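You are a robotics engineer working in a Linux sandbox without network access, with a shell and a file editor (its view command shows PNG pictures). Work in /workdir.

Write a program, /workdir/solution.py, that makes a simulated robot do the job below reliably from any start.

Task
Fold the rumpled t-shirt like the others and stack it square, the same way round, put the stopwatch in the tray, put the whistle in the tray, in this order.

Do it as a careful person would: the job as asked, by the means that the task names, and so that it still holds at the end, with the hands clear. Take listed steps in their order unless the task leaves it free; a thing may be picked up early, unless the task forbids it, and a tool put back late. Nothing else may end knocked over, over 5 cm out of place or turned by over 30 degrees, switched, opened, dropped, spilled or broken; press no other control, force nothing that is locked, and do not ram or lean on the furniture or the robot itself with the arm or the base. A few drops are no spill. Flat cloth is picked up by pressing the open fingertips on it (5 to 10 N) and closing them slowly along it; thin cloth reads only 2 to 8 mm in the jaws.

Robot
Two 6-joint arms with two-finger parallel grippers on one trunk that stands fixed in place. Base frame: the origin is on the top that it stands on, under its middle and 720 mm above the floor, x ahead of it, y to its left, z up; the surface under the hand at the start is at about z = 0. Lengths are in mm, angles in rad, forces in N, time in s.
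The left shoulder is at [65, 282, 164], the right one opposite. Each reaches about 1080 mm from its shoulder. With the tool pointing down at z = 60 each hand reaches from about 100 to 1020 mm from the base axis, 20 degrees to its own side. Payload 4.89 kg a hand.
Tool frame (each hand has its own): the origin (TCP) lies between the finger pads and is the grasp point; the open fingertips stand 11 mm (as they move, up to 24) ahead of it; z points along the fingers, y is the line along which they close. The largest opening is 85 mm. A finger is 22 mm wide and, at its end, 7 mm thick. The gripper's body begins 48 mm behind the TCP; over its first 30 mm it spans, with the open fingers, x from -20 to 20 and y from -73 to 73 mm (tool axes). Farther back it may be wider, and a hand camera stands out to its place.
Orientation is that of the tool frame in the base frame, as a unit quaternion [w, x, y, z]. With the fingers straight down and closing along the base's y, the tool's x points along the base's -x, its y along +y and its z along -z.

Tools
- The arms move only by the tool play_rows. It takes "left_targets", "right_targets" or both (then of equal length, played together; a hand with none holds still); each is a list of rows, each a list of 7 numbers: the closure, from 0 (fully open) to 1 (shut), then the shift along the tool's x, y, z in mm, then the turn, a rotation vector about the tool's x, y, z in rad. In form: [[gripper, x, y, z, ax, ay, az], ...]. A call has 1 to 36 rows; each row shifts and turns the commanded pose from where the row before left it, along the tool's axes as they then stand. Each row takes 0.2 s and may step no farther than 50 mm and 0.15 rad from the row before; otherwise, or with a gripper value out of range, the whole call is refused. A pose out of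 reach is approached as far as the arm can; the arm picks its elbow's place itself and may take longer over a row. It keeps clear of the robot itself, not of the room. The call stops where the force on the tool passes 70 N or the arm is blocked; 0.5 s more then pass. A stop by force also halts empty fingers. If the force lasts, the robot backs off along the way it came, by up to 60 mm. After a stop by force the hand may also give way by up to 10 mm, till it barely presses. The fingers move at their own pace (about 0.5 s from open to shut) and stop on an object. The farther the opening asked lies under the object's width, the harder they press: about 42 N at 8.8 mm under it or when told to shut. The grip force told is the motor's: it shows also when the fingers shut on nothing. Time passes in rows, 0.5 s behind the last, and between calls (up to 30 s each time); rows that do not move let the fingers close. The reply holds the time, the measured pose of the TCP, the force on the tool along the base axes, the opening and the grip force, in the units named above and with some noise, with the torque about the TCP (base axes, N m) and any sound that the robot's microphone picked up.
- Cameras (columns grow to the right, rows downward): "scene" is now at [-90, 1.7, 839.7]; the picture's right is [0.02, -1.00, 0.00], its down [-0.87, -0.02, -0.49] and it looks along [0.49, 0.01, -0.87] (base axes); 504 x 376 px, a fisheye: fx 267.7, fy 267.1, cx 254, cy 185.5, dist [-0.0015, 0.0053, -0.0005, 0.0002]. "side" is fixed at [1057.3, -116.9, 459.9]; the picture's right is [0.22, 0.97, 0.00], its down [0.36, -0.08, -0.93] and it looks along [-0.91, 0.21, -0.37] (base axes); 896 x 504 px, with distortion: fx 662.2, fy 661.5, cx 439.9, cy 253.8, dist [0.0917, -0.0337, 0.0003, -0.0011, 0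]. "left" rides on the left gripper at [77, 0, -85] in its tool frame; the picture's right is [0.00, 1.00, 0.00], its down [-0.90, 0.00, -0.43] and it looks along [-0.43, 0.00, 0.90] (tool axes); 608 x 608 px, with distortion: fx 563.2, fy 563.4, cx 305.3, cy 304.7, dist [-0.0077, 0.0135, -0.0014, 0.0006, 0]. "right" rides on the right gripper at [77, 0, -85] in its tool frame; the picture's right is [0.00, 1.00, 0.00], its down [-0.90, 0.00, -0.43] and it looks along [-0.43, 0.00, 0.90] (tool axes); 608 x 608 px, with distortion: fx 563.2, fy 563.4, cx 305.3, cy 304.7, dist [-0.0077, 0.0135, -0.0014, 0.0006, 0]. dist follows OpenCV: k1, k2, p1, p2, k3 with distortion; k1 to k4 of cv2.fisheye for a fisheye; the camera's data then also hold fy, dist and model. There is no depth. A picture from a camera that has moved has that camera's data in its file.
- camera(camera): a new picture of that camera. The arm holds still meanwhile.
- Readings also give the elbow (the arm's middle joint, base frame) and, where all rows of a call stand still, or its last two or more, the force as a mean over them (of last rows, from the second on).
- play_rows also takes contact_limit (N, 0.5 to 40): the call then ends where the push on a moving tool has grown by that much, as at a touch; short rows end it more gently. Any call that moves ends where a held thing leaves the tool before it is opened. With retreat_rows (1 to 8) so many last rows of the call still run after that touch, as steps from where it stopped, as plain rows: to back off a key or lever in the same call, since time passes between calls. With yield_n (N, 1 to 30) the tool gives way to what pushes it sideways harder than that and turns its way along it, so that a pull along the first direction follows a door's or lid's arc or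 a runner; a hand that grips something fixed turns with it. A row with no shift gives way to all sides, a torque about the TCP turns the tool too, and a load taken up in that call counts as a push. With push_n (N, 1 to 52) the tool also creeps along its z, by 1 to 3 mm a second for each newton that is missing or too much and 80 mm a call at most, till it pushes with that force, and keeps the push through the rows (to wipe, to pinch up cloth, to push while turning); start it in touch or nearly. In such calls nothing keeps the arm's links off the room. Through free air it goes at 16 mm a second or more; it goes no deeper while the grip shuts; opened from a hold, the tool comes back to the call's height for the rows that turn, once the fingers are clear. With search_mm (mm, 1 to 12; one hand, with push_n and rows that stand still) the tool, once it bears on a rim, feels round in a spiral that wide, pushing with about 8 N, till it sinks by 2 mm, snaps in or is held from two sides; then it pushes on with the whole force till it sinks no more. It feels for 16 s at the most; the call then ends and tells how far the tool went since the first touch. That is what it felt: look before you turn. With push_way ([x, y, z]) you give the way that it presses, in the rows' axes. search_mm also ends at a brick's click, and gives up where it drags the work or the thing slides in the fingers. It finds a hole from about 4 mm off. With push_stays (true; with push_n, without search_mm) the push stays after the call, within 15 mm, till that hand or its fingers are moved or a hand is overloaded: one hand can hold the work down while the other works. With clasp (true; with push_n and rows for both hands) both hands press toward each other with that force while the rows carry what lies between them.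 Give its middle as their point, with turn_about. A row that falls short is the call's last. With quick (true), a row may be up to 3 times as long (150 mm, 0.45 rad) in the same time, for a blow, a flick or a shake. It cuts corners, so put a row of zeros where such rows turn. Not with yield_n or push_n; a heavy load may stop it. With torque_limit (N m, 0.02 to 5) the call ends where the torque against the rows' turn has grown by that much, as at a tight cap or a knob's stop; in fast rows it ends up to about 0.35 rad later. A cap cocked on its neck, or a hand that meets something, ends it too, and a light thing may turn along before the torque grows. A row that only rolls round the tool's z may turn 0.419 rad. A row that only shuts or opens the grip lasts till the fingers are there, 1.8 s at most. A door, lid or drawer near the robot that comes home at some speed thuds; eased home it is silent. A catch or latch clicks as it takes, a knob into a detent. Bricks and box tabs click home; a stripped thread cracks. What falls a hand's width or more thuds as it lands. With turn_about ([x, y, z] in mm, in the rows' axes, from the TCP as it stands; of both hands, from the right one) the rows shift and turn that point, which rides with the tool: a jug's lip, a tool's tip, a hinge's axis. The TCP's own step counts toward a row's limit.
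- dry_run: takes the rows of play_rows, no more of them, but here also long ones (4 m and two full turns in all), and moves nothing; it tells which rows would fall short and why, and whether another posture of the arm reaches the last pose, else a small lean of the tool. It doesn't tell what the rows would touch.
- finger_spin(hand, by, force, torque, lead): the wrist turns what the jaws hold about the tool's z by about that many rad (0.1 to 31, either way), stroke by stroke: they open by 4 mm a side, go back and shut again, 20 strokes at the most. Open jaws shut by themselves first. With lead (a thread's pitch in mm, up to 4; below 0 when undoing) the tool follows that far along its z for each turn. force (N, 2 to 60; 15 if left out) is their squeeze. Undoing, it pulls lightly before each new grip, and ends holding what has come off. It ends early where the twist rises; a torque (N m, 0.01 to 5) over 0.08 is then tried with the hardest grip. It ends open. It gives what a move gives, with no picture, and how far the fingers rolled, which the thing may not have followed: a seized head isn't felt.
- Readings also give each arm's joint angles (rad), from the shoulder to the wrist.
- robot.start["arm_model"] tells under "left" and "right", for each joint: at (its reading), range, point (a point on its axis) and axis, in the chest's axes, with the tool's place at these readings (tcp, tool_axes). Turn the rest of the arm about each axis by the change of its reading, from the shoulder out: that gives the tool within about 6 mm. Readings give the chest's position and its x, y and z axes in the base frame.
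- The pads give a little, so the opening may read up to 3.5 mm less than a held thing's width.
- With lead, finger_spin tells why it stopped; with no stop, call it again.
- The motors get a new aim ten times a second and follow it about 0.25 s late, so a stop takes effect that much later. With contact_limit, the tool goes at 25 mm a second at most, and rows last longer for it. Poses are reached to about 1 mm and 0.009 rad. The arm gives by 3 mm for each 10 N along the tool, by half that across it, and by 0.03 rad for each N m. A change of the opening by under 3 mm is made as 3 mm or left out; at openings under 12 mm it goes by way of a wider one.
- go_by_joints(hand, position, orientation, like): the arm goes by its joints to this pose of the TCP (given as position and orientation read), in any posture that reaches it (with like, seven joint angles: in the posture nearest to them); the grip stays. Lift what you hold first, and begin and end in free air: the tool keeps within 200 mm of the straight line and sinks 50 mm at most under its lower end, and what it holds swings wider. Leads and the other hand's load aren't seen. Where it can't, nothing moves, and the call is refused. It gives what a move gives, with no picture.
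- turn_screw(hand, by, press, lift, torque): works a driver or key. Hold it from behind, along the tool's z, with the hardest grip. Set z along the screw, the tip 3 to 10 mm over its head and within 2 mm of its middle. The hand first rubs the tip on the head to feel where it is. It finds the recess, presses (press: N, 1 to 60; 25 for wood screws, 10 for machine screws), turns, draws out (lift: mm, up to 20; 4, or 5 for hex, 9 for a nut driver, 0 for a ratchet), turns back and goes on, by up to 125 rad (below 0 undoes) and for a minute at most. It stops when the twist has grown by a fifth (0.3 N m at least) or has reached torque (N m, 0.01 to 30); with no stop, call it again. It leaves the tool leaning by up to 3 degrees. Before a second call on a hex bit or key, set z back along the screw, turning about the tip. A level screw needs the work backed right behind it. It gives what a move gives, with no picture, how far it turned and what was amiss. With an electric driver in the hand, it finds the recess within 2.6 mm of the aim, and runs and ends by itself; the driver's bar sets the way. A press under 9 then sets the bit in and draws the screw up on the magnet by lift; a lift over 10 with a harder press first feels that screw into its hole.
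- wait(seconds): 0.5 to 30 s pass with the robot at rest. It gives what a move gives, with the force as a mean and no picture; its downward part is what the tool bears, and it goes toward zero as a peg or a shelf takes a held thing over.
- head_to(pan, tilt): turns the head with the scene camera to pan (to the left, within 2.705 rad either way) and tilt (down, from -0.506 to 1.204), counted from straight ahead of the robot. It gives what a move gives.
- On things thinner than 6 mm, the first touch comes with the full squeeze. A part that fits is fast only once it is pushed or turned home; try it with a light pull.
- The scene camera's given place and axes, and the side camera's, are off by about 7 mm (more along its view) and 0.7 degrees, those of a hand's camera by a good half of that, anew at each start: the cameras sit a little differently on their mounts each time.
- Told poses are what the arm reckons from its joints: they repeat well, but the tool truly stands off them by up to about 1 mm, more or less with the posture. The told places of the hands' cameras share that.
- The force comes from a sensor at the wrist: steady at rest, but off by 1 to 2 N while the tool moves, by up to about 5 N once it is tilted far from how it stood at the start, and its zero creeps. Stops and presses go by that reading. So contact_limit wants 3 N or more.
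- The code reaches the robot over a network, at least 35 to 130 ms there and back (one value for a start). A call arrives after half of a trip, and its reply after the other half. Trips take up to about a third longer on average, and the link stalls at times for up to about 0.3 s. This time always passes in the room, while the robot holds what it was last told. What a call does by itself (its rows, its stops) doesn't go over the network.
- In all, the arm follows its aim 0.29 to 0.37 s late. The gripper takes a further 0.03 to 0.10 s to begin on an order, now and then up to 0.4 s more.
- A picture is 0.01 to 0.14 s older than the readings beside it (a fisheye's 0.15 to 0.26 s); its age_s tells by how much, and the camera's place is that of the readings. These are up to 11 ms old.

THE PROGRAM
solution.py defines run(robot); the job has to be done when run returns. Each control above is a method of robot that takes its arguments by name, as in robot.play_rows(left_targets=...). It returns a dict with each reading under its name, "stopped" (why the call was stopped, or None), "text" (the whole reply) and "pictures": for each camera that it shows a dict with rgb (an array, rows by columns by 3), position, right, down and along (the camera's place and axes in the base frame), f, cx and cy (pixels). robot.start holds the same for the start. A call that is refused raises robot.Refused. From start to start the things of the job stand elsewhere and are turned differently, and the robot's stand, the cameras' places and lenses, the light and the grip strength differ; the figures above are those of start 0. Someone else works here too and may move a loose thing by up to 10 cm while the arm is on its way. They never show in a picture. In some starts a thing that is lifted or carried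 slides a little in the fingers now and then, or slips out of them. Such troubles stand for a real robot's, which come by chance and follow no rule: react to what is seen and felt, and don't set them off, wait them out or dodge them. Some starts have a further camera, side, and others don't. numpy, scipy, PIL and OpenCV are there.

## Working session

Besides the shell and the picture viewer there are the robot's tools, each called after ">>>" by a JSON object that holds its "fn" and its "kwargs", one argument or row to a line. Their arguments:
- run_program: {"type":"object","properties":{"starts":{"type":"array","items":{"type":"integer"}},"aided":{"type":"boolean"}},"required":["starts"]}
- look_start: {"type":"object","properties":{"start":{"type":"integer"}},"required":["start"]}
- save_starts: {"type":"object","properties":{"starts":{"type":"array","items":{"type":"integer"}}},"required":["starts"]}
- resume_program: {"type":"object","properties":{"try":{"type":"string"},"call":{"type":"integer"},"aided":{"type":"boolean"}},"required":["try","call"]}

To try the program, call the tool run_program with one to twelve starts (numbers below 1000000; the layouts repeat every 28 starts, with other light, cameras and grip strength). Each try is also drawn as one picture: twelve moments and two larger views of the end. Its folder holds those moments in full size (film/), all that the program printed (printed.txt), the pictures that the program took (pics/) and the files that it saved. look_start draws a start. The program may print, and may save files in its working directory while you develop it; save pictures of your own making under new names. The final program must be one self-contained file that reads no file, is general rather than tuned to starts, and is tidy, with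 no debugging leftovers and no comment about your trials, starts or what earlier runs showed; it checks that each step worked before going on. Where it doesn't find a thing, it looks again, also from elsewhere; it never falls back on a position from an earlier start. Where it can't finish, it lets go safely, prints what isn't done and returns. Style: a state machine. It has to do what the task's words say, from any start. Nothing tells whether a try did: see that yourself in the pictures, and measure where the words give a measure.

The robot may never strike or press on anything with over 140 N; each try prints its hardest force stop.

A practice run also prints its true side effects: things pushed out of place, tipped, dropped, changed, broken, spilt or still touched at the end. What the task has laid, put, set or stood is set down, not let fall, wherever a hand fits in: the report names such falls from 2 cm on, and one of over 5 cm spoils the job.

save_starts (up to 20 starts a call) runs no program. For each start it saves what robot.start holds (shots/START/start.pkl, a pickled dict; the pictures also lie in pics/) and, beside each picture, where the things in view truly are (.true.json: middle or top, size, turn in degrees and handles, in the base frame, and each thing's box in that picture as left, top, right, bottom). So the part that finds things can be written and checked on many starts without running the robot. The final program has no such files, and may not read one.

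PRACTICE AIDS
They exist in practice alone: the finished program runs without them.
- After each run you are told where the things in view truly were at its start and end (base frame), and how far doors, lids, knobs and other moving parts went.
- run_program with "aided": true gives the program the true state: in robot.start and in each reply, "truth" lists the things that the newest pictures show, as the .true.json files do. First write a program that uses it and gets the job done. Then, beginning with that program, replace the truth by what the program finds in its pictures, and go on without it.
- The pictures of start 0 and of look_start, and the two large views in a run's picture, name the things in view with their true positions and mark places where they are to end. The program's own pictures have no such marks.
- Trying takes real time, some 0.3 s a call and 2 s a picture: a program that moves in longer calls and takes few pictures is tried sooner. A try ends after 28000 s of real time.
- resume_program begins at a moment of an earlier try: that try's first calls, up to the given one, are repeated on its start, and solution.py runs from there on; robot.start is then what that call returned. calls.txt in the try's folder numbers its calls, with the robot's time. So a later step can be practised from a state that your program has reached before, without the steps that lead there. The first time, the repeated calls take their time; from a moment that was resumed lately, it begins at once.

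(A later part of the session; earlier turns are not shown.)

View /workdir/v/sc0.png

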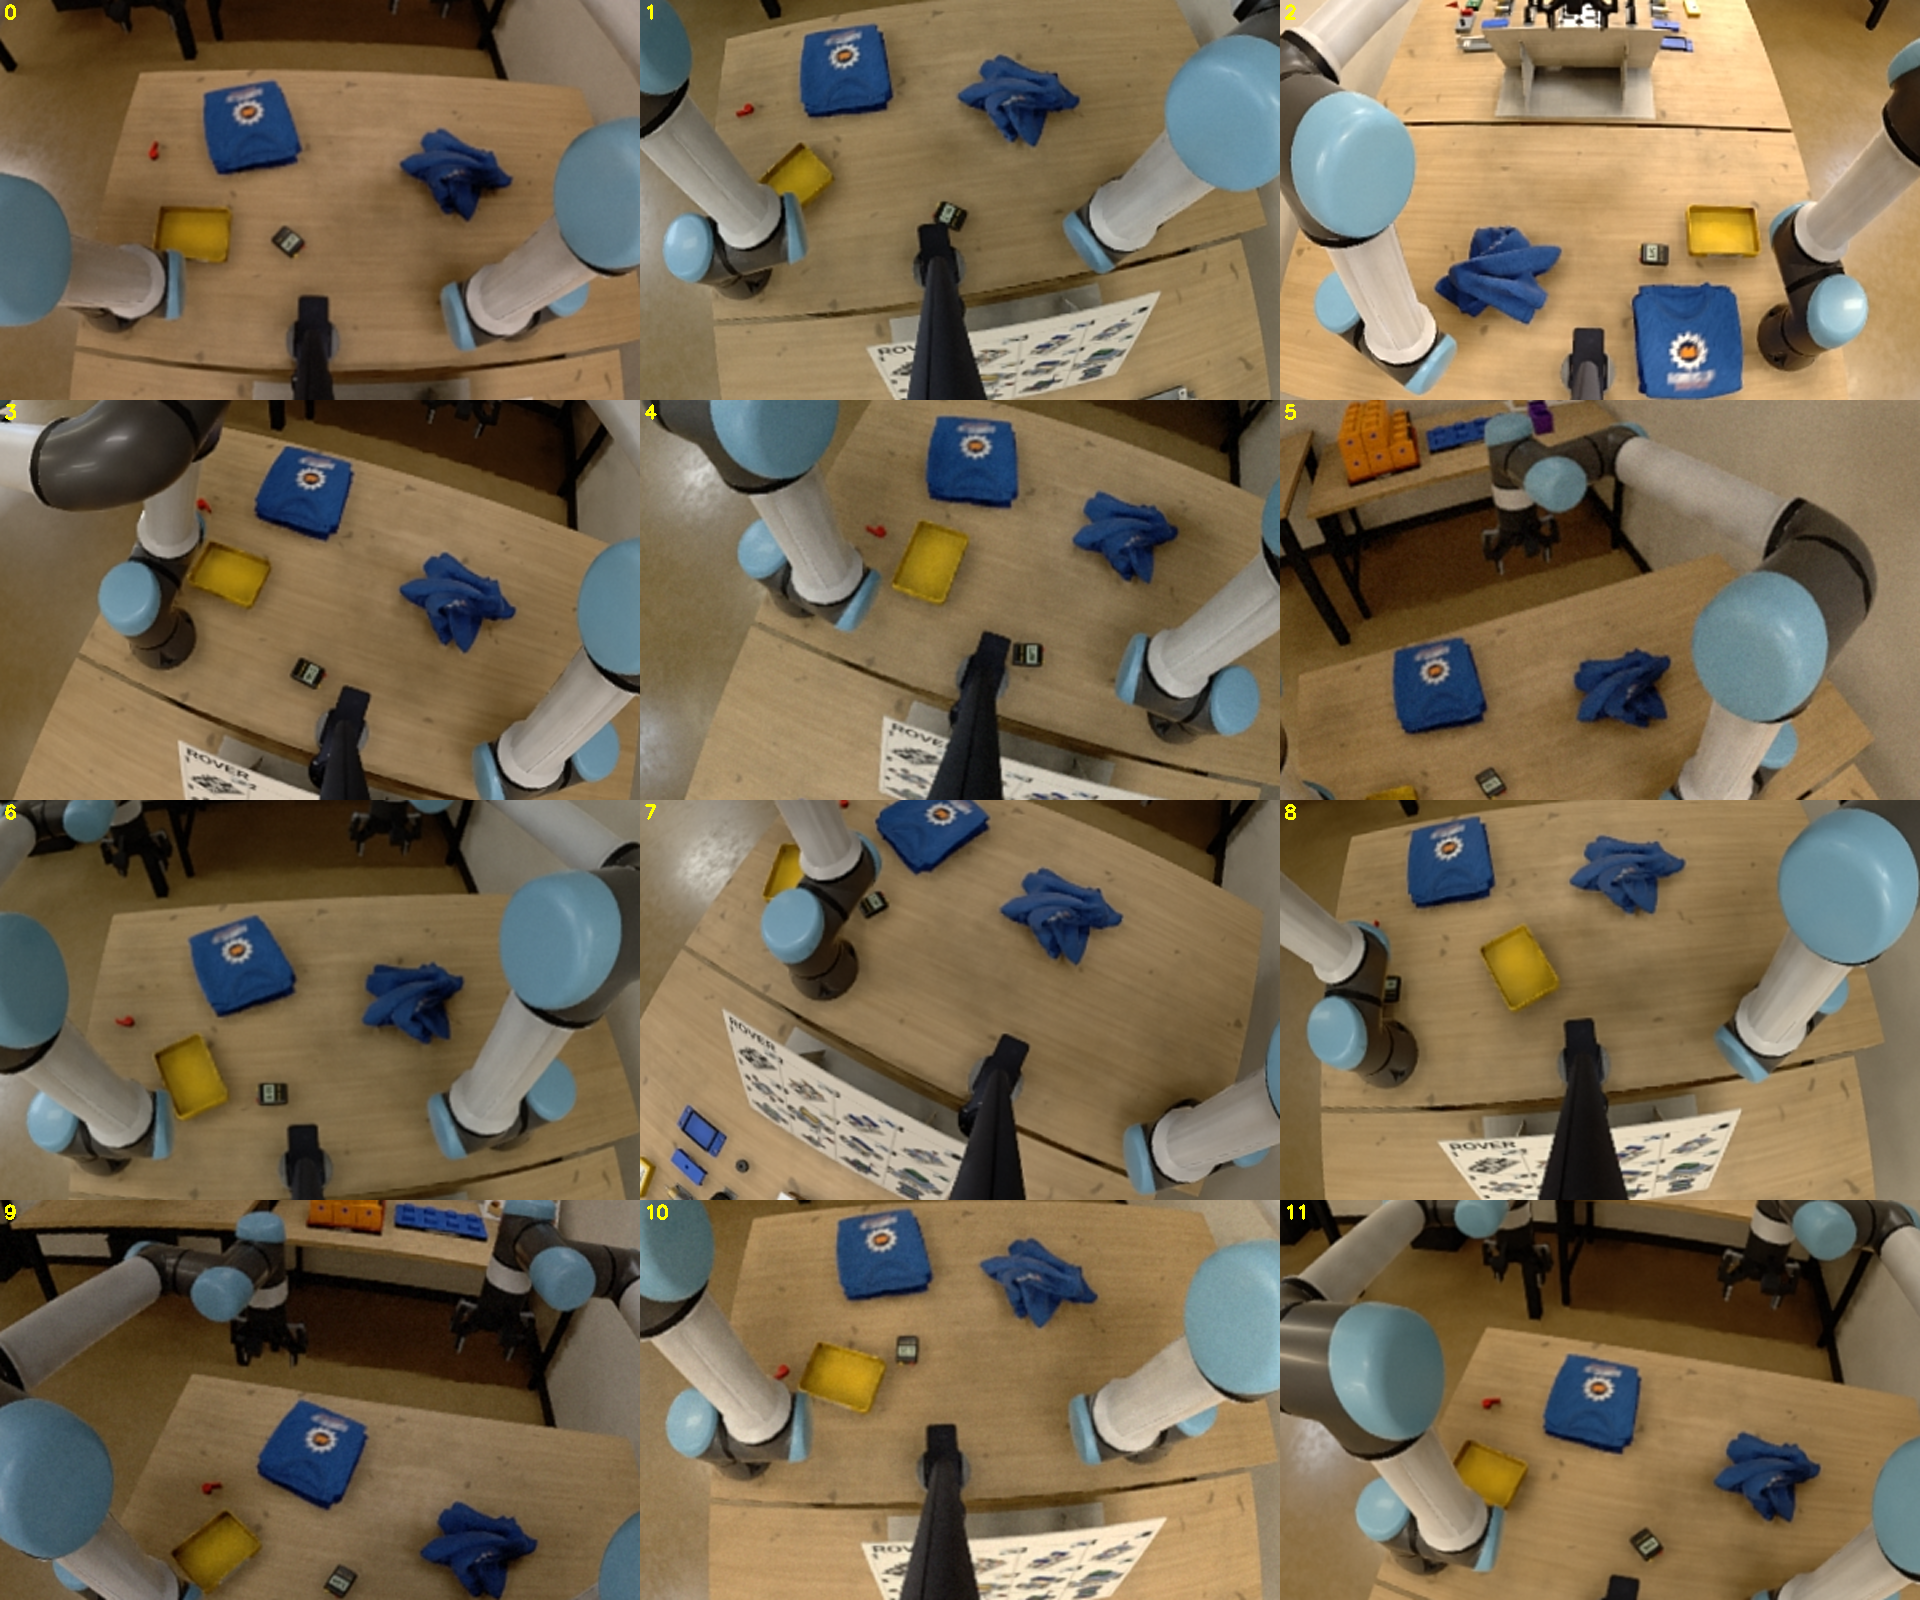

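View /workdir/v/sc1.png

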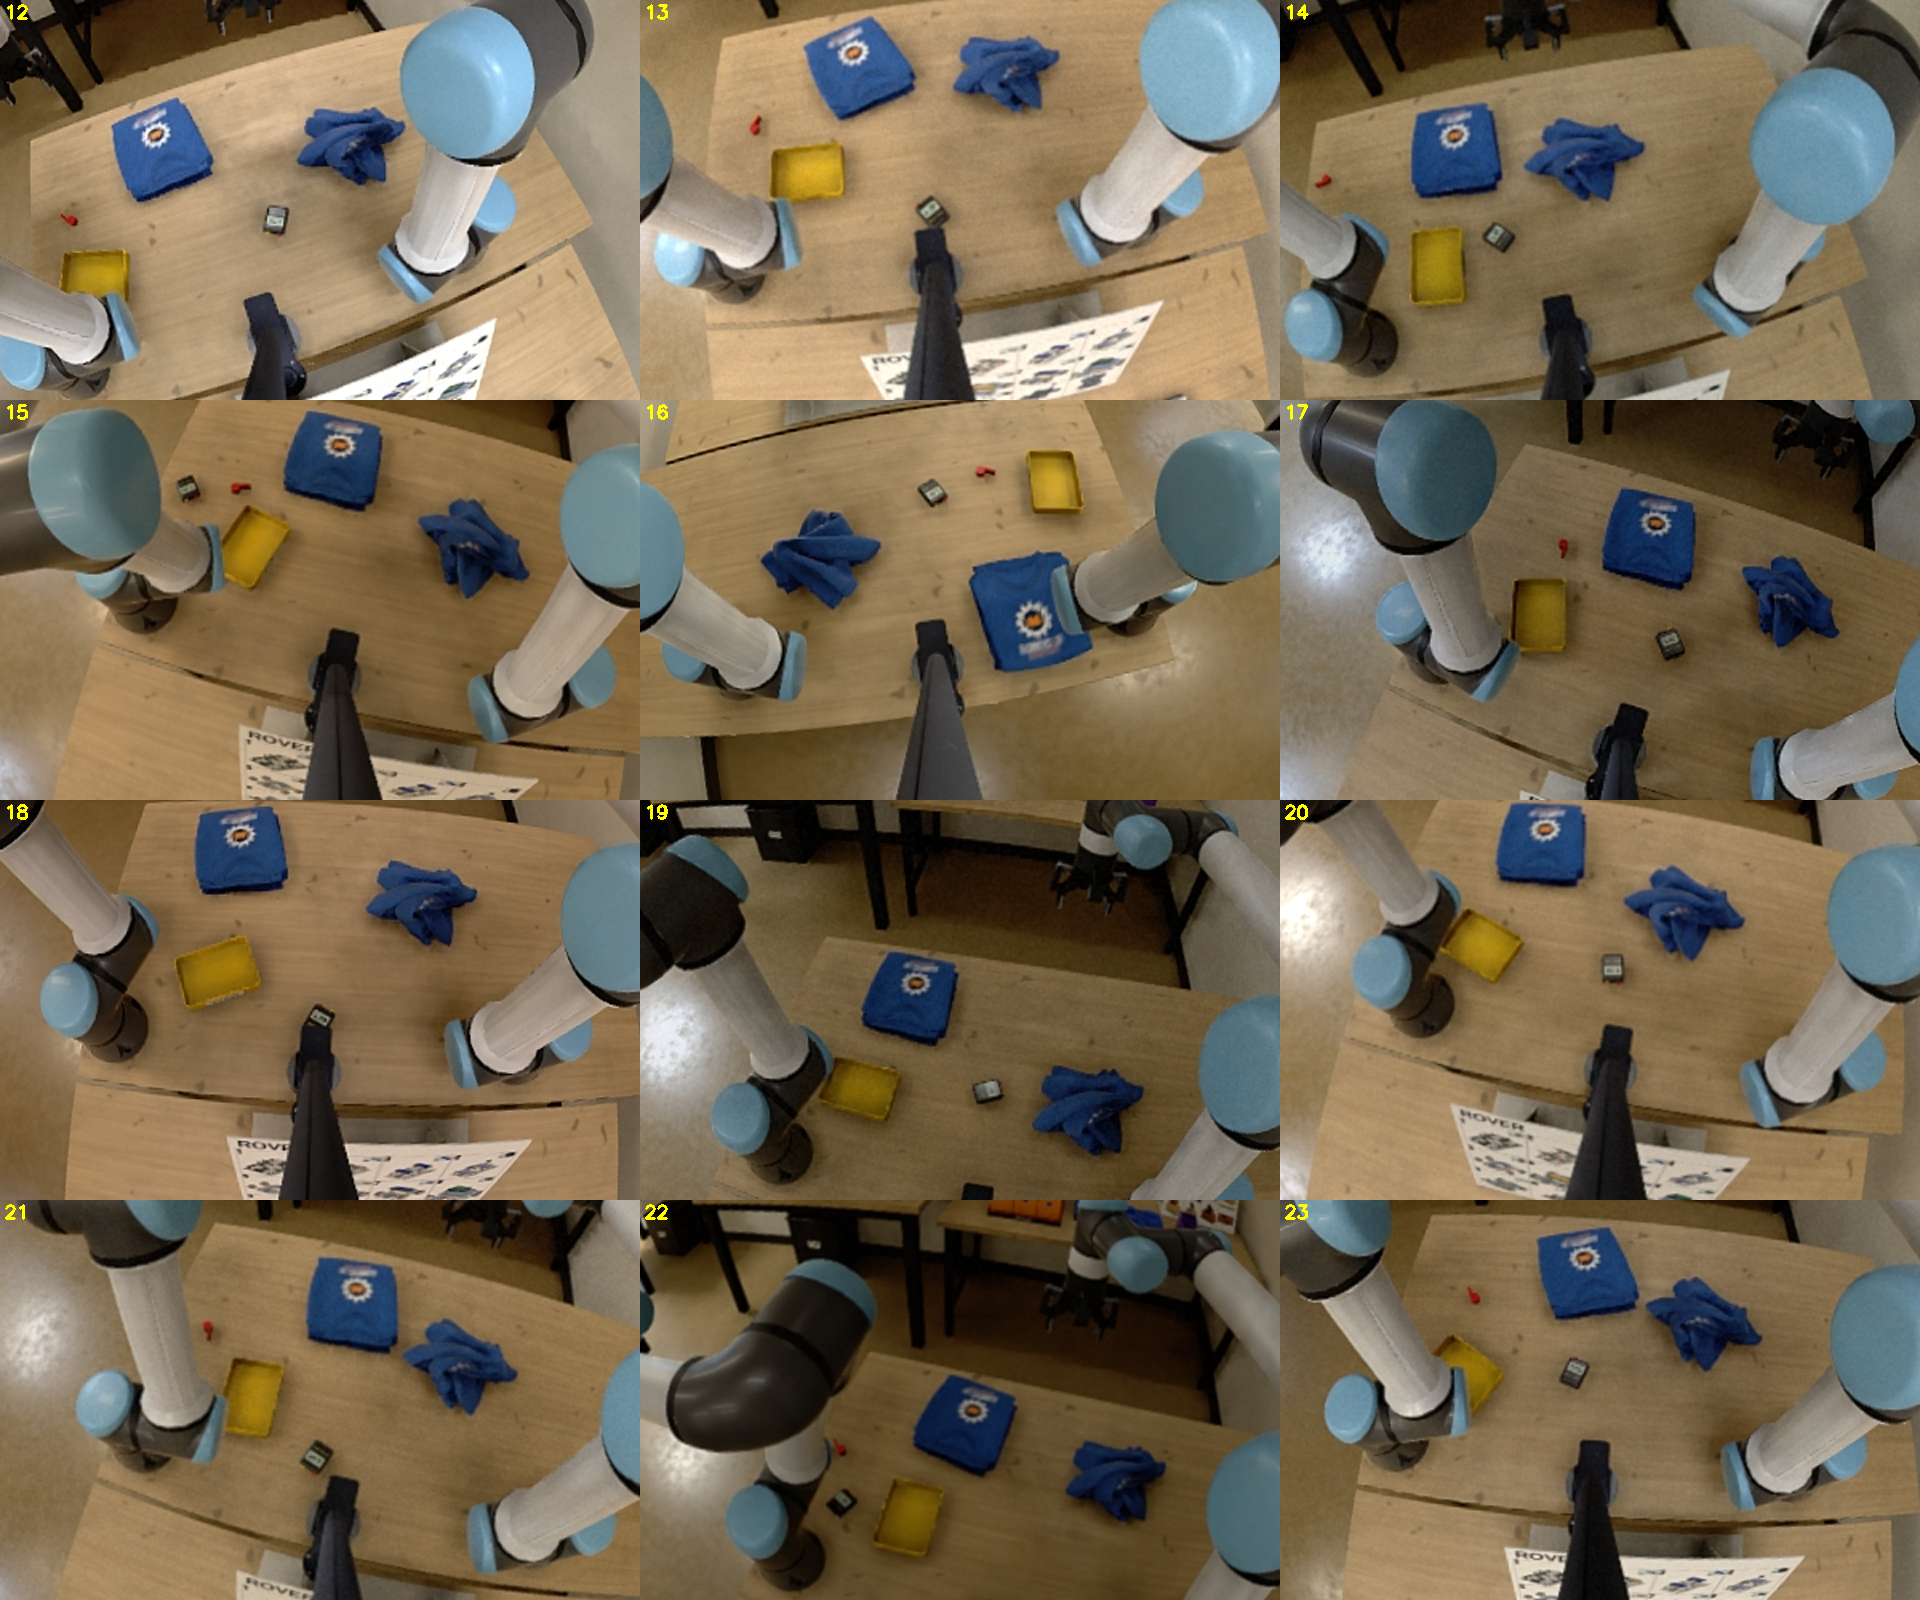

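```bash
cd /workdir; python3 -c "
import json,pickle,numpy as np
for i in range(28):
    d=pickle.load(open(f'shots/{i}/start.pkl','rb'))
    t=json.load(open(f'shots/{i}/pics/000_scene.true.json'))['things']
    print(i,list(d['pictures']),d['chest position'],d['head pan, tilt'],d['pictures']['scene']['position'],d['pictures']['scene']['rgb'].shape,d['pictures']['scene']['f'],d['pictures']['left']['rgb'].shape,d['pictures']['left']['f'],d['arm_model']['left']['point'][0],d['arm_model']['right']['point'][0])
    for x in t:
        if 'rumpled' in x['name']: print('   ',x['name'],x['centre'],x['top_z'],x['lies_open'],x['neck'],x['own_corners'])
        elif 'centre' in x: print('   ',x['name'],x['centre'],x['size'],x['yaw'],x.get('foot_top_z'))
"; python3 -c "help('modules')" 2>/dev/null | tr -s ' ' | tr '\n' ' ' | head -c 5000
```

```text
0 ['scene', 'right', 'left', 'side'] [0.0, 0.1, 164.1] [0.024, 1.058] [-90.    1.7 839.7] (376, 504, 3) 267.7 (608, 608, 3) 563.2 [60.0, 420.0, 0.0] [60.0, -420.0, 0.0]
    rumpled team t-shirt [376.0, -319.0, 26.0] 80.0 0.21 [330.0, -350.0, 2.0] [[434.0, -306.0, 6.0], [400.0, -348.0, 2.0], [372.0, -285.0, 1.0], [353.0, -464.0, 7.0]]
    stopwatch [206.0, 53.0, 10.0] [46.0, 64.0, 20.0] 140.0 [0.0, 20.0]
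    whistle [421.0, 385.0, 9.0] [45.0, 22.0, 18.0] -13.0 [0.0, 18.0]
    folded team t-shirt [493.0, 163.0, 31.0] [215.0, 244.0, 21.0] 107.0 [21.0, 41.0]
    folded team t-shirt [484.0, 150.0, 10.0] [215.0, 244.0, 21.0] 104.0 [-2.0, 22.0]
    tray [214.0, 258.0, 15.0] [160.0, 115.0, 30.0] -89.0 [0.0, 30.0]
1 ['scene', 'right', 'left', 'side'] [0.1, 0.0, 164.0] [-0.147, 1.201] [-101.8   -8.6  830.5] (376, 504, 3) 267.7 (608, 608, 3) 563.2 [60.0, 420.0, 0.0] [60.0, -420.0, 0.0]
    rumpled team t-shirt [348.0, -226.0, 26.0] 80.0 0.2 [301.0, -255.0, 2.0] [[407.0, -215.0, 6.0], [371.0, -255.0, 2.0], [345.0, -191.0, 1.0], [319.0, -369.0, 7.0]]
    stopwatch [106.0, -36.0, 10.0] [46.0, 64.0, 20.0] -33.0 [0.0, 20.0]
    whistle [433.0, 413.0, 9.0] [45.0, 22.0, 18.0] 94.0 [0.0, 18.0]
    folded team t-shirt [493.0, 157.0, 31.0] [215.0, 244.0, 21.0] 91.0 [21.0, 41.0]
    folded team t-shirt [484.0, 152.0, 10.0] [215.0, 244.0, 21.0] 89.0 [-2.0, 22.0]
2 ['scene', 'right', 'left', 'side'] [0.1, 0.0, 163.9] [0.014, 0.991] [-85.3   1.  844.6] (376, 504, 3) 267.7 (608, 608, 3) 563.2 [60.0, 420.0, 0.0] [60.0, -420.0, 0.0]
    rumpled team t-shirt [207.0, 187.0, 26.0] 80.0 0.2 [235.0, 234.0, 2.0] [[160.0, 150.0, 6.0], [173.0, 202.0, 2.0], [225.0, 157.0, 1.0], [166.0, 327.0, 7.0]]
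    stopwatch [253.0, -133.0, 10.0] [46.0, 64.0, 20.0] -4.0 [0.0, 20.0]
    whistle [301.0, -439.0, 9.0] [45.0, 22.0, 18.0] -87.0 [0.0, 18.0]
    leaflet [727.0, 50.0, 133.0] [420.0, 193.0, 265.0] 90.0 [0.0, 265.0]
3 ['scene', 'right', 'left', 'side'] [0.1, -0.1, 164.1] [0.342, 1.065] [-94.6  23.4 839.3] (376, 504, 3) 267.7 (608, 608, 3) 563.2 [60.0, 420.0, 0.0] [60.0, -420.0, 0.0]
    rumpled team t-shirt [352.0, -155.0, 26.0] 80.0 0.21 [315.0, -197.0, 2.0] [[405.0, -128.0, 6.0], [382.0, -177.0, 2.0], [339.0, -123.0, 1.0], [365.0, -301.0, 7.0]]
    stopwatch [95.0, 99.0, 10.0] [46.0, 64.0, 20.0] 172.0 [0.0, 20.0]
    whistle [397.0, 486.0, 9.0] [45.0, 22.0, 18.0] -125.0 [0.0, 18.0]
    folded team t-shirt [526.0, 261.0, 31.0] [215.0, 244.0, 21.0] 93.0 [21.0, 41.0]
    folded team t-shirt [517.0, 256.0, 10.0] [215.0, 244.0, 21.0] 90.0 [-2.0, 22.0]
4 ['scene', 'right', 'left', 'side'] [0.0, -0.0, 164.2] [0.349, 1.201] [-104.6   20.2  830.6] (376, 504, 3) 267.7 (608, 608, 3) 563.2 [60.0, 420.0, 0.0] [60.0, -420.0, 0.0]
    rumpled team t-shirt [399.0, -212.0, 26.0] 80.0 0.2 [378.0, -263.0, 2.0] [[441.0, -169.0, 6.0], [435.0, -222.0, 2.0], [377.0, -185.0, 1.0], [458.0, -345.0, 7.0]]
    stopwatch [76.0, -72.0, 10.0] [46.0, 64.0, 20.0] -165.0 [0.0, 20.0]
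    whistle [231.0, 317.0, 9.0] [45.0, 22.0, 18.0] 79.0 [0.0, 18.0]
    folded team t-shirt [475.0, 177.0, 31.0] [215.0, 244.0, 21.0] 106.0 [21.0, 41.0]
    folded team t-shirt [465.0, 164.0, 10.0] [215.0, 244.0, 21.0] 104.0 [-2.0, 22.0]
    tray [197.0, 176.0, 15.0] [160.0, 115.0, 30.0] -1.0 [0.0, 30.0]
5 ['scene', 'right', 'left', 'side'] [-0.1, -0.1, 164.0] [-0.396, 0.771] [-79.  -33.9 862.5] (376, 504, 3) 267.7 (608, 608, 3) 563.2 [60.0, 420.0, 0.0] [60.0, -420.0, 0.0]
    rumpled team t-shirt [355.0, -300.0, 26.0] 80.0 0.2 [323.0, -346.0, 2.0] [[404.0, -267.0, 6.0], [388.0, -318.0, 2.0], [338.0, -269.0, 1.0], [385.0, -443.0, 7.0]]
    stopwatch [248.0, 47.0, 10.0] [46.0, 64.0, 20.0] 105.0 [0.0, 20.0]
    whistle [189.0, 383.0, 9.0] [45.0, 22.0, 18.0] 165.0 [0.0, 18.0]
    folded team t-shirt [527.0, 107.0, 31.0] [215.0, 244.0, 21.0] 88.0 [21.0, 41.0]
    folded team t-shirt [518.0, 106.0, 10.0] [215.0, 244.0, 21.0] 85.0 [-2.0, 22.0]
6 ['scene', 'right', 'left', 'side'] [-0.1, 0.1, 163.9] [-0.068, 0.993] [-85.6  -5.2 844.4] (376, 504, 3) 267.7 (608, 608, 3) 563.2 [60.0, 420.0, 0.0] [60.0, -420.0, 0.0]
    rumpled team t-shirt [350.0, -267.0, 26.0] 80.0 0.21 [323.0, -315.0, 2.0] [[396.0, -229.0, 6.0], [384.0, -281.0, 2.0], [331.0, -238.0, 1.0], [393.0, -406.0, 7.0]]
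    stopwatch [161.0, 57.0, 10.0] [46.0, 64.0, 20.0] -1.0 [0.0, 20.0]
    whistle [344.0, 396.0, 9.0] [45.0, 22.0, 18.0] 75.0 [0.0, 18.0]
    folded team t-shirt [480.0, 126.0, 31.0] [215.0, 244.0, 21.0] 112.0 [21.0, 41.0]
    folded team t-shirt [472.0, 115.0, 10.0] [215.0, 244.0, 21.0] 109.0 [-2.0, 22.0]
7 ['scene', 'right', 'left', 'side'] [-0.2, -0.1, 164.0] [0.456, 1.201] [-107.1   25.9  830.6] (376, 504, 3) 267.7 (608, 608, 3) 563.2 [60.0, 420.0, 0.0] [60.0, -420.0, 0.0]
    rumpled team t-shirt [389.0, 18.0, 26.0] 80.0 0.21 [365.0, -32.0, 2.0] [[432.0, 59.0, 6.0], [424.0, 6.0, 2.0], [368.0, 46.0, 1.0], [442.0, -118.0, 7.0]]
    stopwatch [235.0, 397.0, 10.0] [46.0, 64.0, 20.0] -121.0 [0.0, 20.0]
    whistle [480.0, 640.0, 9.0] [45.0, 22.0, 18.0] 28.0 [0.0, 18.0]
    tray [226.0, 622.0, 15.0] [160.0, 115.0, 30.0] 19.0 [0.0, 30.0]
8 ['scene', 'right', 'left', 'side'] [-0.0, -0.0, 164.2] [-0.112, 1.201] [-99.6  -6.8 825.6] (376, 504, 3) 267.7 (608, 608, 3) 563.2 [60.0, 420.0, 0.0] [60.0, -420.0, 0.0]
    rumpled team t-shirt [429.0, -142.0, 26.0] 80.0 0.2 [392.0, -184.0, 2.0] [[482.0, -115.0, 6.0], [459.0, -164.0, 2.0], [416.0, -110.0, 1.0], [441.0, -288.0, 7.0]]
    stopwatch [207.0, 412.0, 10.0] [46.0, 64.0, 20.0] -94.0 [0.0, 20.0]
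    whistle [359.0, 460.0, 9.0] [45.0, 22.0, 18.0] -14.0 [0.0, 18.0]
    folded team t-shirt [524.0, 279.0, 31.0] [215.0, 244.0, 21.0] 96.0 [21.0, 41.0]
    tray [220.0, 114.0, 15.0] [160.0, 115.0, 30.0] 24.0 [0.0, 30.0]
    folded team t-shirt [511.0, 270.0, 10.0] [215.0, 244.0, 21.0] 94.0 [-2.0, 22.0]
9 ['scene', 'right', 'left', 'side'] [-0.1, -0.0, 163.7] [0.215, 0.78] [-74.7  18.7 861.6] (376, 504, 3) 267.7 (608, 608, 3) 563.2 [60.0, 420.0, 0.0] [60.0, -420.0, 0.0]
    rumpled team t-shirt [301.0, -282.0, 26.0] 80.0 0.21 [266.0, -325.0, 2.0] [[353.0, -252.0, 6.0], [333.0, -302.0, 2.0], [288.0, -250.0, 1.0], [321.0, -426.0, 7.0]]
    stopwatch [194.0, 0.0, 10.0] [46.0, 64.0, 20.0] 68.0 [0.0, 20.0]
    whistle [346.0, 315.0, 9.0] [45.0, 22.0, 18.0] -71.0 [0.0, 18.0]
    folded team t-shirt [495.0, 110.0, 31.0] [215.0, 244.0, 21.0] 77.0 [21.0, 41.0]
    folded team t-shirt [485.0, 112.0, 10.0] [215.0, 244.0, 21.0] 74.0 [-2.0, 22.0]
    tray [202.0, 258.0, 15.0] [160.0, 115.0, 30.0] -33.0 [0.0, 30.0]
10 ['scene', 'right', 'left', 'side'] [-0.2, -0.0, 164.0] [-0.047, 1.201] [-101.2   -2.8  830.6] (376, 504, 3) 267.7 (608, 608, 3) 563.2 [60.0, 420.0, 0.0] [60.0, -420.0, 0.0]
    rumpled team t-shirt [419.0, -228.0, 26.0] 80.0 0.21 [367.0, -249.0, 2.0] [[478.0, -227.0, 6.0], [436.0, -261.0, 2.0], [422.0, -193.0, 1.0], [366.0, -364.0, 7.0]]
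    stopwatch [257.0, 65.0, 10.0] [46.0, 64.0, 20.0] 87.0 [0.0, 20.0]
    whistle [220.0, 346.0, 9.0] [45.0, 22.0, 18.0] 116.0 [0.0, 18.0]
    folded team t-shirt [512.0, 127.0, 31.0] [215.0, 244.0, 21.0] 100.0 [21.0, 41.0]
    folded team t-shirt [500.0, 115.0, 10.0] [215.0, 244.0, 21.0] 97.0 [-2.0, 22.0]
11 ['scene', 'right', 'left', 'side'] [-0.0, -0.1, 163.9] [0.215, 0.885] [-80.3  17.3 852.9] (376, 504, 3) 267.7 (608, 608, 3) 563.2 [60.0, 420.0, 0.0] [60.0, -420.0, 0.0]
    rumpled team t-shirt [362.0, -281.0, 26.0] 80.0 0.2 [331.0, -328.0, 2.0] [[410.0, -246.0, 6.0], [395.0, -298.0, 2.0], [344.0, -251.0, 1.0], [396.0, -423.0, 7.0]]
    stopwatch [165.0, -34.0, 10.0] [46.0, 64.0, 20.0] 137.0 [0.0, 20.0]
    whistle [430.0, 388.0, 9.0] [45.0, 22.0, 18.0] -72.0 [0.0, 18.0]
    folded team t-shirt [489.0, 144.0, 31.0] [215.0, 244.0, 21.0] 90.0 [21.0, 41.0]
    folded team t-shirt [480.0, 140.0, 10.0] [215.0, 244.0, 21.0] 87.0 [-2.0, 22.0]
    tray [245.0, 335.0, 15.0] [160.0, 115.0, 30.0] 80.0 [0.0, 30.0]
12 ['scene', 'right', 'left', 'side'] [-0.2, -0.1, 163.9] [-0.36, 1.061] [-94.8 -24.5 839.5] (376, 504, 3) 267.7 (608, 608, 3) 563.2 [60.0, 420.0, 0.0] [60.0, -420.0, 0.0]
    rumpled team t-shirt [354.0, -302.0, 26.0] 80.0 0.2 [314.0, -340.0, 2.0] [[409.0, -279.0, 6.0], [383.0, -326.0, 2.0], [345.0, -269.0, 1.0], [355.0, -448.0, 7.0]]
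    stopwatch [235.0, -83.0, 10.0] [46.0, 64.0, 20.0] 60.0 [0.0, 20.0]
    whistle [399.0, 381.0, 9.0] [45.0, 22.0, 18.0] 39.0 [0.0, 18.0]
    folded team t-shirt [504.0, 125.0, 31.0] [215.0, 244.0, 21.0] 98.0 [21.0, 41.0]
    folded team t-shirt [492.0, 114.0, 10.0] [215.0, 244.0, 21.0] 96.0 [-2.0, 22.0]
    tray [235.0, 335.0, 15.0] [160.0, 115.0, 30.0] 76.0 [0.0, 30.0]
13 ['scene', 'right', 'left', 'side'] [-0.1, 0.1, 164.2] [-0.145, 1.201] [-101.7   -8.5  830.6] (376, 504, 3) 267.7 (608, 608, 3) 563.2 [60.0, 420.0, 0.0] [60.0, -420.0, 0.0]
    rumpled team t-shirt [430.0, -219.0, 26.0] 80.0 0.21 [399.0, -265.0, 2.0] [[479.0, -185.0, 6.0], [463.0, -237.0, 2.0], [413.0, -189.0, 1.0], [462.0, -362.0, 7.0]]
    stopwatch [128.0, -9.0, 10.0] [46.0, 64.0, 20.0] -58.0 [0.0, 20.0]
    whistle [383.0, 364.0, 9.0] [45.0, 22.0, 18.0] -33.0 [0.0, 18.0]
    folded team t-shirt [498.0, 119.0, 31.0] [215.0, 244.0, 21.0] 112.0 [21.0, 41.0]
    folded team t-shirt [489.0, 108.0, 10.0] [215.0, 244.0, 21.0] 109.0 [-2.0, 22.0]
    tray [246.0, 240.0, 15.0] [160.0, 115.0, 30.0] 88.0 [0.0, 30.0]
14 ['scene', 'right', 'left', 'side'] [-0.1, -0.1, 163.9] [-0.223, 1.056] [-91.6 -15.5 839.9] (376, 504, 3) 267.7 (608, 608, 3) 563.2 [60.0, 420.0, 0.0] [60.0, -420.0, 0.0]
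    rumpled team t-shirt [393.0, -116.0, 26.0] 80.0 0.2 [351.0, -152.0, 2.0] [[449.0, -95.0, 6.0], [420.0, -141.0, 2.0], [384.0, -82.0, 1.0], [388.0, -262.0, 7.0]]
    stopwatch [244.0, 98.0, 10.0] [46.0, 64.0, 20.0] -45.0 [0.0, 20.0]
    whistle [476.0, 542.0, 9.0] [45.0, 22.0, 18.0] 97.0 [0.0, 18.0]
    folded team t-shirt [482.0, 175.0, 31.0] [215.0, 244.0, 21.0] 89.0 [21.0, 41.0]
    folded team t-shirt [473.0, 173.0, 10.0] [215.0, 244.0, 21.0] 86.0 [-2.0, 22.0]
15 ['scene', 'right', 'left', 'side'] [-0.0, 0.0, 164.0] [0.229, 1.201] [-102.7   13.4  830.6] (376, 504, 3) 267.7 (608, 608, 3) 563.2 [60.0, 420.0, 0.0] [60.0, -420.0, 0.0]
    rumpled team t-shirt [339.0, -237.0, 26.0] 80.0 0.21 [289.0, -262.0, 2.0] [[398.0, -231.0, 6.0], [359.0, -268.0, 2.0], [339.0, -202.0, 1.0], [297.0, -377.0, 7.0]]
    stopwatch [334.0, 416.0, 10.0] [46.0, 64.0, 20.0] 129.0 [0.0, 20.0]
    whistle [360.0, 294.0, 9.0] [45.0, 22.0, 18.0] -81.0 [0.0, 18.0]
    folded team t-shirt [491.0, 104.0, 31.0] [215.0, 244.0, 21.0] 91.0 [21.0, 41.0]
    folded team t-shirt [482.0, 100.0, 10.0] [215.0, 244.0, 21.0] 88.0 [-2.0, 22.0]
    tray [225.0, 230.0, 15.0] [160.0, 115.0, 30.0] -16.0 [0.0, 30.0]
16 ['scene', 'right', 'left', 'side'] [-0.1, -0.1, 164.0] [-0.171, 1.201] [-102.   -10.   830.6] (376, 504, 3) 267.7 (608, 608, 3) 563.2 [60.0, 420.0, 0.0] [60.0, -420.0, 0.0]
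    rumpled team t-shirt [279.0, 210.0, 26.0] 80.0 0.2 [325.0, 242.0, 2.0] [[222.0, 196.0, 6.0], [255.0, 238.0, 2.0], [284.0, 176.0, 1.0], [300.0, 355.0, 7.0]]
    stopwatch [384.0, -50.0, 10.0] [46.0, 64.0, 20.0] 116.0 [0.0, 20.0]
    whistle [419.0, -178.0, 9.0] [45.0, 22.0, 18.0] -115.0 [0.0, 18.0]
    tray [369.0, -330.0, 15.0] [160.0, 115.0, 30.0] 172.0 [0.0, 30.0]
    leaflet [777.0, 100.0, 133.0] [420.0, 193.0, 265.0] 90.0 [0.0, 265.0]
17 ['scene', 'right', 'left', 'side'] [0.1, 0.0, 164.1] [0.361, 1.063] [-94.9  24.6 839.4] (376, 504, 3) 267.7 (608, 608, 3) 563.2 [60.0, 420.0, 0.0] [60.0, -420.0, 0.0]
    rumpled team t-shirt [432.0, -275.0, 26.0] 80.0 0.2 [381.0, -297.0, 2.0] [[492.0, -272.0, 6.0], [451.0, -307.0, 2.0], [435.0, -240.0, 1.0], [383.0, -412.0, 7.0]]
    stopwatch [245.0, -32.0, 10.0] [46.0, 64.0, 20.0] -50.0 [0.0, 20.0]
    whistle [385.0, 265.0, 9.0] [45.0, 22.0, 18.0] -175.0 [0.0, 18.0]
    folded team t-shirt [488.0, 81.0, 31.0] [215.0, 244.0, 21.0] 98.0 [21.0, 41.0]
    folded team t-shirt [477.0, 70.0, 10.0] [215.0, 244.0, 21.0] 95.0 [-2.0, 22.0]
18 ['scene', 'right', 'left', 'side'] [0.1, 0.2, 163.9] [0.056, 1.201] [-101.2    3.2  830.5] (376, 504, 3) 267.7 (608, 608, 3) 563.2 [60.0, 420.0, 0.0] [60.0, -420.0, 0.0]
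    rumpled team t-shirt [391.0, -221.0, 26.0] 80.0 0.2 [360.0, -268.0, 2.0] [[439.0, -187.0, 6.0], [424.0, -238.0, 2.0], [374.0, -191.0, 1.0], [424.0, -363.0, 7.0]]
    stopwatch [106.0, -5.0, 10.0] [46.0, 64.0, 20.0] -117.0 [0.0, 20.0]
    whistle [319.0, 437.0, 9.0] [45.0, 22.0, 18.0] -57.0 [0.0, 18.0]
    folded team t-shirt [512.0, 204.0, 31.0] [215.0, 244.0, 21.0] 102.0 [21.0, 41.0]
19 ['scene', 'right', 'left', 'side'] [-0.1, -0.2, 164.0] [0.202, 0.876] [-79.6  16.6 853.7] (376, 504, 3) 267.7 (608, 608, 3) 563.2 [60.0, 420.0, 0.0] [60.0, -420.0, 0.0]
    rumpled team t-shirt [290.0, -205.0, 26.0] 80.0 0.2 [267.0, -256.0, 2.0] [[331.0, -163.0, 6.0], [325.0, -216.0, 2.0], [268.0, -178.0, 1.0], [347.0, -340.0, 7.0]]
    stopwatch [300.0, 15.0, 10.0] [46.0, 64.0, 20.0] -154.0 [0.0, 20.0]
    whistle [298.0, 425.0, 9.0] [45.0, 22.0, 18.0] -4.0 [0.0, 18.0]
20 ['scene', 'right', 'left', 'side'] [-0.0, 0.1, 164.0] [0.19, 1.201] [-102.1   11.2  830.2] (376, 504, 3) 267.7 (608, 608, 3) 563.2 [60.0, 420.0, 0.0] [60.0, -420.0, 0.0]
    rumpled team t-shirt [380.0, -98.0, 26.0] 80.0 0.2 [339.0, -135.0, 2.0] [[436.0, -76.0, 6.0], [409.0, -123.0, 2.0], [372.0, -64.0, 1.0], [378.0, -244.0, 7.0]]
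    stopwatch [214.0, 32.0, 10.0] [46.0, 64.0, 20.0] 102.0 [0.0, 20.0]
    whistle [337.0, 527.0, 9.0] [45.0, 22.0, 18.0] -118.0 [0.0, 18.0]
    folded team t-shirt [511.0, 256.0, 31.0] [215.0, 244.0, 21.0] 99.0 [21.0, 41.0]
    folded team t-shirt [500.0, 245.0, 10.0] [215.0, 244.0, 21.0] 96.0 [-2.0, 22.0]
21 ['scene', 'right', 'left', 'side'] [-0.0, 0.1, 164.2] [0.26, 1.114] [-96.5  17.  836. ] (376, 504, 3) 267.7 (608, 608, 3) 563.2 [60.0, 420.0, 0.0] [60.0, -420.0, 0.0]
    rumpled team t-shirt [399.0, -196.0, 26.0] 80.0 0.2 [361.0, -236.0, 2.0] [[453.0, -171.0, 6.0], [429.0, -219.0, 2.0], [388.0, -163.0, 1.0], [407.0, -342.0, 7.0]]
    stopwatch [119.0, 62.0, 10.0] [46.0, 64.0, 20.0] 70.0 [0.0, 20.0]
    whistle [340.0, 378.0, 9.0] [45.0, 22.0, 18.0] -169.0 [0.0, 18.0]
    folded team t-shirt [499.0, 71.0, 31.0] [215.0, 244.0, 21.0] 99.0 [21.0, 41.0]
    folded team t-shirt [488.0, 59.0, 10.0] [215.0, 244.0, 21.0] 96.0 [-2.0, 22.0]
22 ['scene', 'right', 'left', 'side'] [0.0, 0.1, 164.1] [0.298, 0.822] [-78.6  25.  858.2] (376, 504, 3) 267.7 (608, 608, 3) 563.2 [60.0, 420.0, 0.0] [60.0, -420.0, 0.0]
    rumpled team t-shirt [440.0, -216.0, 26.0] 80.0 0.2 [420.0, -267.0, 2.0] [[481.0, -172.0, 6.0], [476.0, -226.0, 2.0], [418.0, -189.0, 1.0], [502.0, -348.0, 7.0]]
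    stopwatch [220.0, 366.0, 10.0] [46.0, 64.0, 20.0] -115.0 [0.0, 20.0]
    whistle [355.0, 433.0, 9.0] [45.0, 22.0, 18.0] 41.0 [0.0, 18.0]
    folded team t-shirt [511.0, 162.0, 31.0] [215.0, 244.0, 21.0] 83.0 [21.0, 41.0]
    folded team t-shirt [502.0, 166.0, 10.0] [215.0, 244.0, 21.0] 81.0 [-2.0, 22.0]
23 ['scene', 'right', 'left', 'side'] [-0.1, -0.1, 164.1] [0.066, 1.175] [-99.2   4.1 832.1] (376, 504, 3) 267.7 (608, 608, 3) 563.2 [60.0, 420.0, 0.0] [60.0, -420.0, 0.0]
    rumpled team t-shirt [384.0, -223.0, 26.0] 80.0 0.2 [336.0, -250.0, 2.0] [[444.0, -215.0, 6.0], [406.0, -254.0, 2.0], [384.0, -188.0, 1.0], [348.0, -365.0, 7.0]]
    stopwatch [239.0, 52.0, 10.0] [46.0, 64.0, 20.0] -110.0 [0.0, 20.0]
    whistle [417.0, 308.0, 9.0] [45.0, 22.0, 18.0] 25.0 [0.0, 18.0]
    folded team t-shirt [497.0, 53.0, 31.0] [215.0, 244.0, 21.0] 109.0 [21.0, 41.0]
    folded team t-shirt [488.0, 41.0, 10.0] [215.0, 244.0, 21.0] 107.0 [-2.0, 22.0]
24 ['scene', 'right', 'left', 'side'] [0.1, 0.0, 164.2] [0.374, 1.122] [-99.4  23.9 835.4] (376, 504, 3) 267.7 (608, 608, 3) 563.2 [60.0, 420.0, 0.0] [60.0, -420.0, 0.0]
    rumpled team t-shirt [365.0, -316.0, 26.0] 80.0 0.2 [329.0, -357.0, 2.0] [[418.0, -287.0, 6.0], [396.0, -337.0, 2.0], [353.0, -283.0, 1.0], [381.0, -461.0, 7.0]]
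    stopwatch [118.0, 60.0, 10.0] [46.0, 64.0, 20.0] -130.0 [0.0, 20.0]
    whistle [420.0, 301.0, 9.0] [45.0, 22.0, 18.0] 107.0 [0.0, 18.0]
    folded team t-shirt [480.0, 94.0, 31.0] [215.0, 244.0, 21.0] 100.0 [21.0, 41.0]
    folded team t-shirt [468.0, 82.0, 10.0] [215.0, 244.0, 21.0] 97.0 [-2.0, 22.0]
    tray [227.0, 273.0, 15.0] [160.0, 115.0, 30.0] -87.0 [0.0, 30.0]
25 ['scene', 'right', 'left', 'side'] [-0.0, 0.1, 164.1] [-0.176, 0.777] [-73.8 -15.3 862.1] (376, 504, 3) 267.7 (608, 608, 3) 563.2 [60.0, 420.0, 0.0] [60.0, -420.0, 0.0]
    rumpled team t-shirt [334.0, -298.0, 26.0] 80.0 0.2 [291.0, -333.0, 2.0] [[390.0, -279.0, 6.0], [361.0, -324.0, 2.0], [326.0, -264.0, 1.0], [325.0, -444.0, 7.0]]
    stopwatch [188.0, 11.0, 10.0] [46.0, 64.0, 20.0] 58.0 [0.0, 20.0]
    whistle [362.0, 400.0, 9.0] [45.0, 22.0, 18.0] -130.0 [0.0, 18.0]
    folded team t-shirt [525.0, 163.0, 31.0] [215.0, 244.0, 21.0] 93.0 [21.0, 41.0]
    folded team t-shirt [515.0, 157.0, 10.0] [215.0, 244.0, 21.0] 90.0 [-2.0, 22.0]
26 ['scene', 'right', 'left', 'side'] [0.2, -0.1, 164.0] [-0.271, 1.107] [-96.2 -17.7 836.4] (376, 504, 3) 267.7 (608, 608, 3) 563.2 [60.0, 420.0, 0.0] [60.0, -420.0, 0.0]
    rumpled team t-shirt [308.0, -240.0, 26.0] 80.0 0.2 [262.0, -271.0, 2.0] [[366.0, -227.0, 6.0], [332.0, -269.0, 2.0], [304.0, -206.0, 1.0], [283.0, -384.0, 7.0]]
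    stopwatch [206.0, -65.0, 10.0] [46.0, 64.0, 20.0] 98.0 [0.0, 20.0]
    whistle [340.0, 362.0, 9.0] [45.0, 22.0, 18.0] 105.0 [0.0, 18.0]
    folded team t-shirt [501.0, 176.0, 31.0] [215.0, 244.0, 21.0] 85.0 [21.0, 41.0]
    folded team t-shirt [492.0, 178.0, 10.0] [215.0, 244.0, 21.0] 82.0 [-2.0, 22.0]
27 ['scene', 'right', 'left', 'side'] [-0.0, 0.0, 164.0] [-0.11, 1.07] [-88.9  -7.9 834.3] (376, 504, 3) 267.7 (608, 608, 3) 563.2 [60.0, 420.0, 0.0] [60.0, -420.0, 0.0]
    rumpled team t-shirt [392.0, -307.0, 26.0] 80.0 0.21 [366.0, -356.0, 2.0] [[437.0, -268.0, 6.0], [427.0, -321.0, 2.0], [372.0, -278.0, 1.0], [438.0, -445.0, 7.0]]
    stopwatch [230.0, 423.0, 10.0] [46.0, 64.0, 20.0] -67.0 [0.0, 20.0]
    whistle [404.0, 403.0, 9.0] [45.0, 22.0, 18.0] -63.0 [0.0, 18.0]
    folded team t-shirt [501.0, 165.0, 31.0] [215.0, 244.0, 21.0] 104.0 [21.0, 41.0]
    folded team t-shirt [490.0, 152.0, 10.0] [215.0, 244.0, 21.0] 101.0 [-2.0, 22.0]
 Please wait a moment while I gather a list of all available modules...  OpenGL _stat fcntl readline PIL _statistics filecmp reprlib __future__ _string fileinput resource __hello__ _strptime fnmatch rlcompleter __phello__ _struct fractions robot_link _abc _suggestions fsspec runpy _aix_support _symtable ftplib sched _android_support _sysconfig functools scipy _apple_support _sysconfigdata__linux_x86_64-linux-gnu gc secrets _ast _testbuffer genericpath select _asyncio _testcapi getopt selectors _bisect _testclinic getpass shelve _blake2 _testclinic_limited gettext shlex _bz2 _testexternalinspection glfw shutil _codecs _testimportmultiple glob signal _codecs_cn _testinternalcapi graphlib site _codecs_hk _testlimitedcapi grp smtplib _codecs_iso2022 _testmultiphase gzip socket _codecs_jp _testsinglephase hashlib socketserver _codecs_kr _thread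 heapq sqlite3 _codecs_tw _threading_local hmac sre_compile _collections _tokenize html sre_constants _collections_abc _tracemalloc http sre_parse _colorize _typing idlelib ssl _compat_pickle _uuid imaplib stat _compression _warnings importlib statistics _contextvars _weakref importlib_resources string _csv _weakrefset inspect stringprep _ctypes _xxtestfuzz io struct _ctypes_test _zoneinfo ipaddress subprocess _curses abc itertools symtable _curses_panel absl json sys _datetime antigravity keyword sysconfig _dbm argparse linecache syslog _decimal array locale tabnanny _elementtree ast logging tarfile _functools asyncio lzma tempfile _gdbm atexit mailbox termios _hashlib base64 marshal test _heapq bdb math textwrap _imp binascii mimetypes this _interpchannels bisect mmap threading _interpqueues builtins modulefinder time _interpreters bz2 mujoco timeit _io cProfile multiprocessing tkinter _ios_support calendar netrc token _json cmath ntpath tokenize _locale cmd nturl2path tomllib _lsprof code numbers trace _lzma codecs numpy traceback _markupbase codeop opcode tracemalloc _md5 collections operator tty _multibytecodec colorsys optparse turtle _multiprocessing compileall os turtledemo _opcode concurrent pathlib types _opcode_metadata configparser pdb typing _operator contextlib pickle typing_extensions _osx_support contextvars pickletools unicodedata _pickle copy pkgutil unittest _posixshmem copyreg platform urllib _posixsubprocess csv plistlib uuid _py_abc ctypes poplib venv _pydatetime curses posix warnings _pydecimal cv2 posixpath wave _pyio dataclasses pprint weakref _pylong datetime profile webbrowser _pyrepl dbm pstats wsgiref _queue decimal pty xml _random difflib pwd xmlrpc _sha1 dis py_compile xxlimited _sha2 doctest pyclbr xxlimited_35 _sha3 email pydoc xxsubtype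 _signal encodings pydoc_data zipapp _sitebuiltins ensurepip pyexpat zipfile _socket enum queue zipimport _sqlite3 errno quopri zipp _sre etils random zlib _ssl faulthandler re zoneinfo  Enter any module name to get more help. Or, type "modules spam" to search for modules whose name or summary contain the string "spam".  
```

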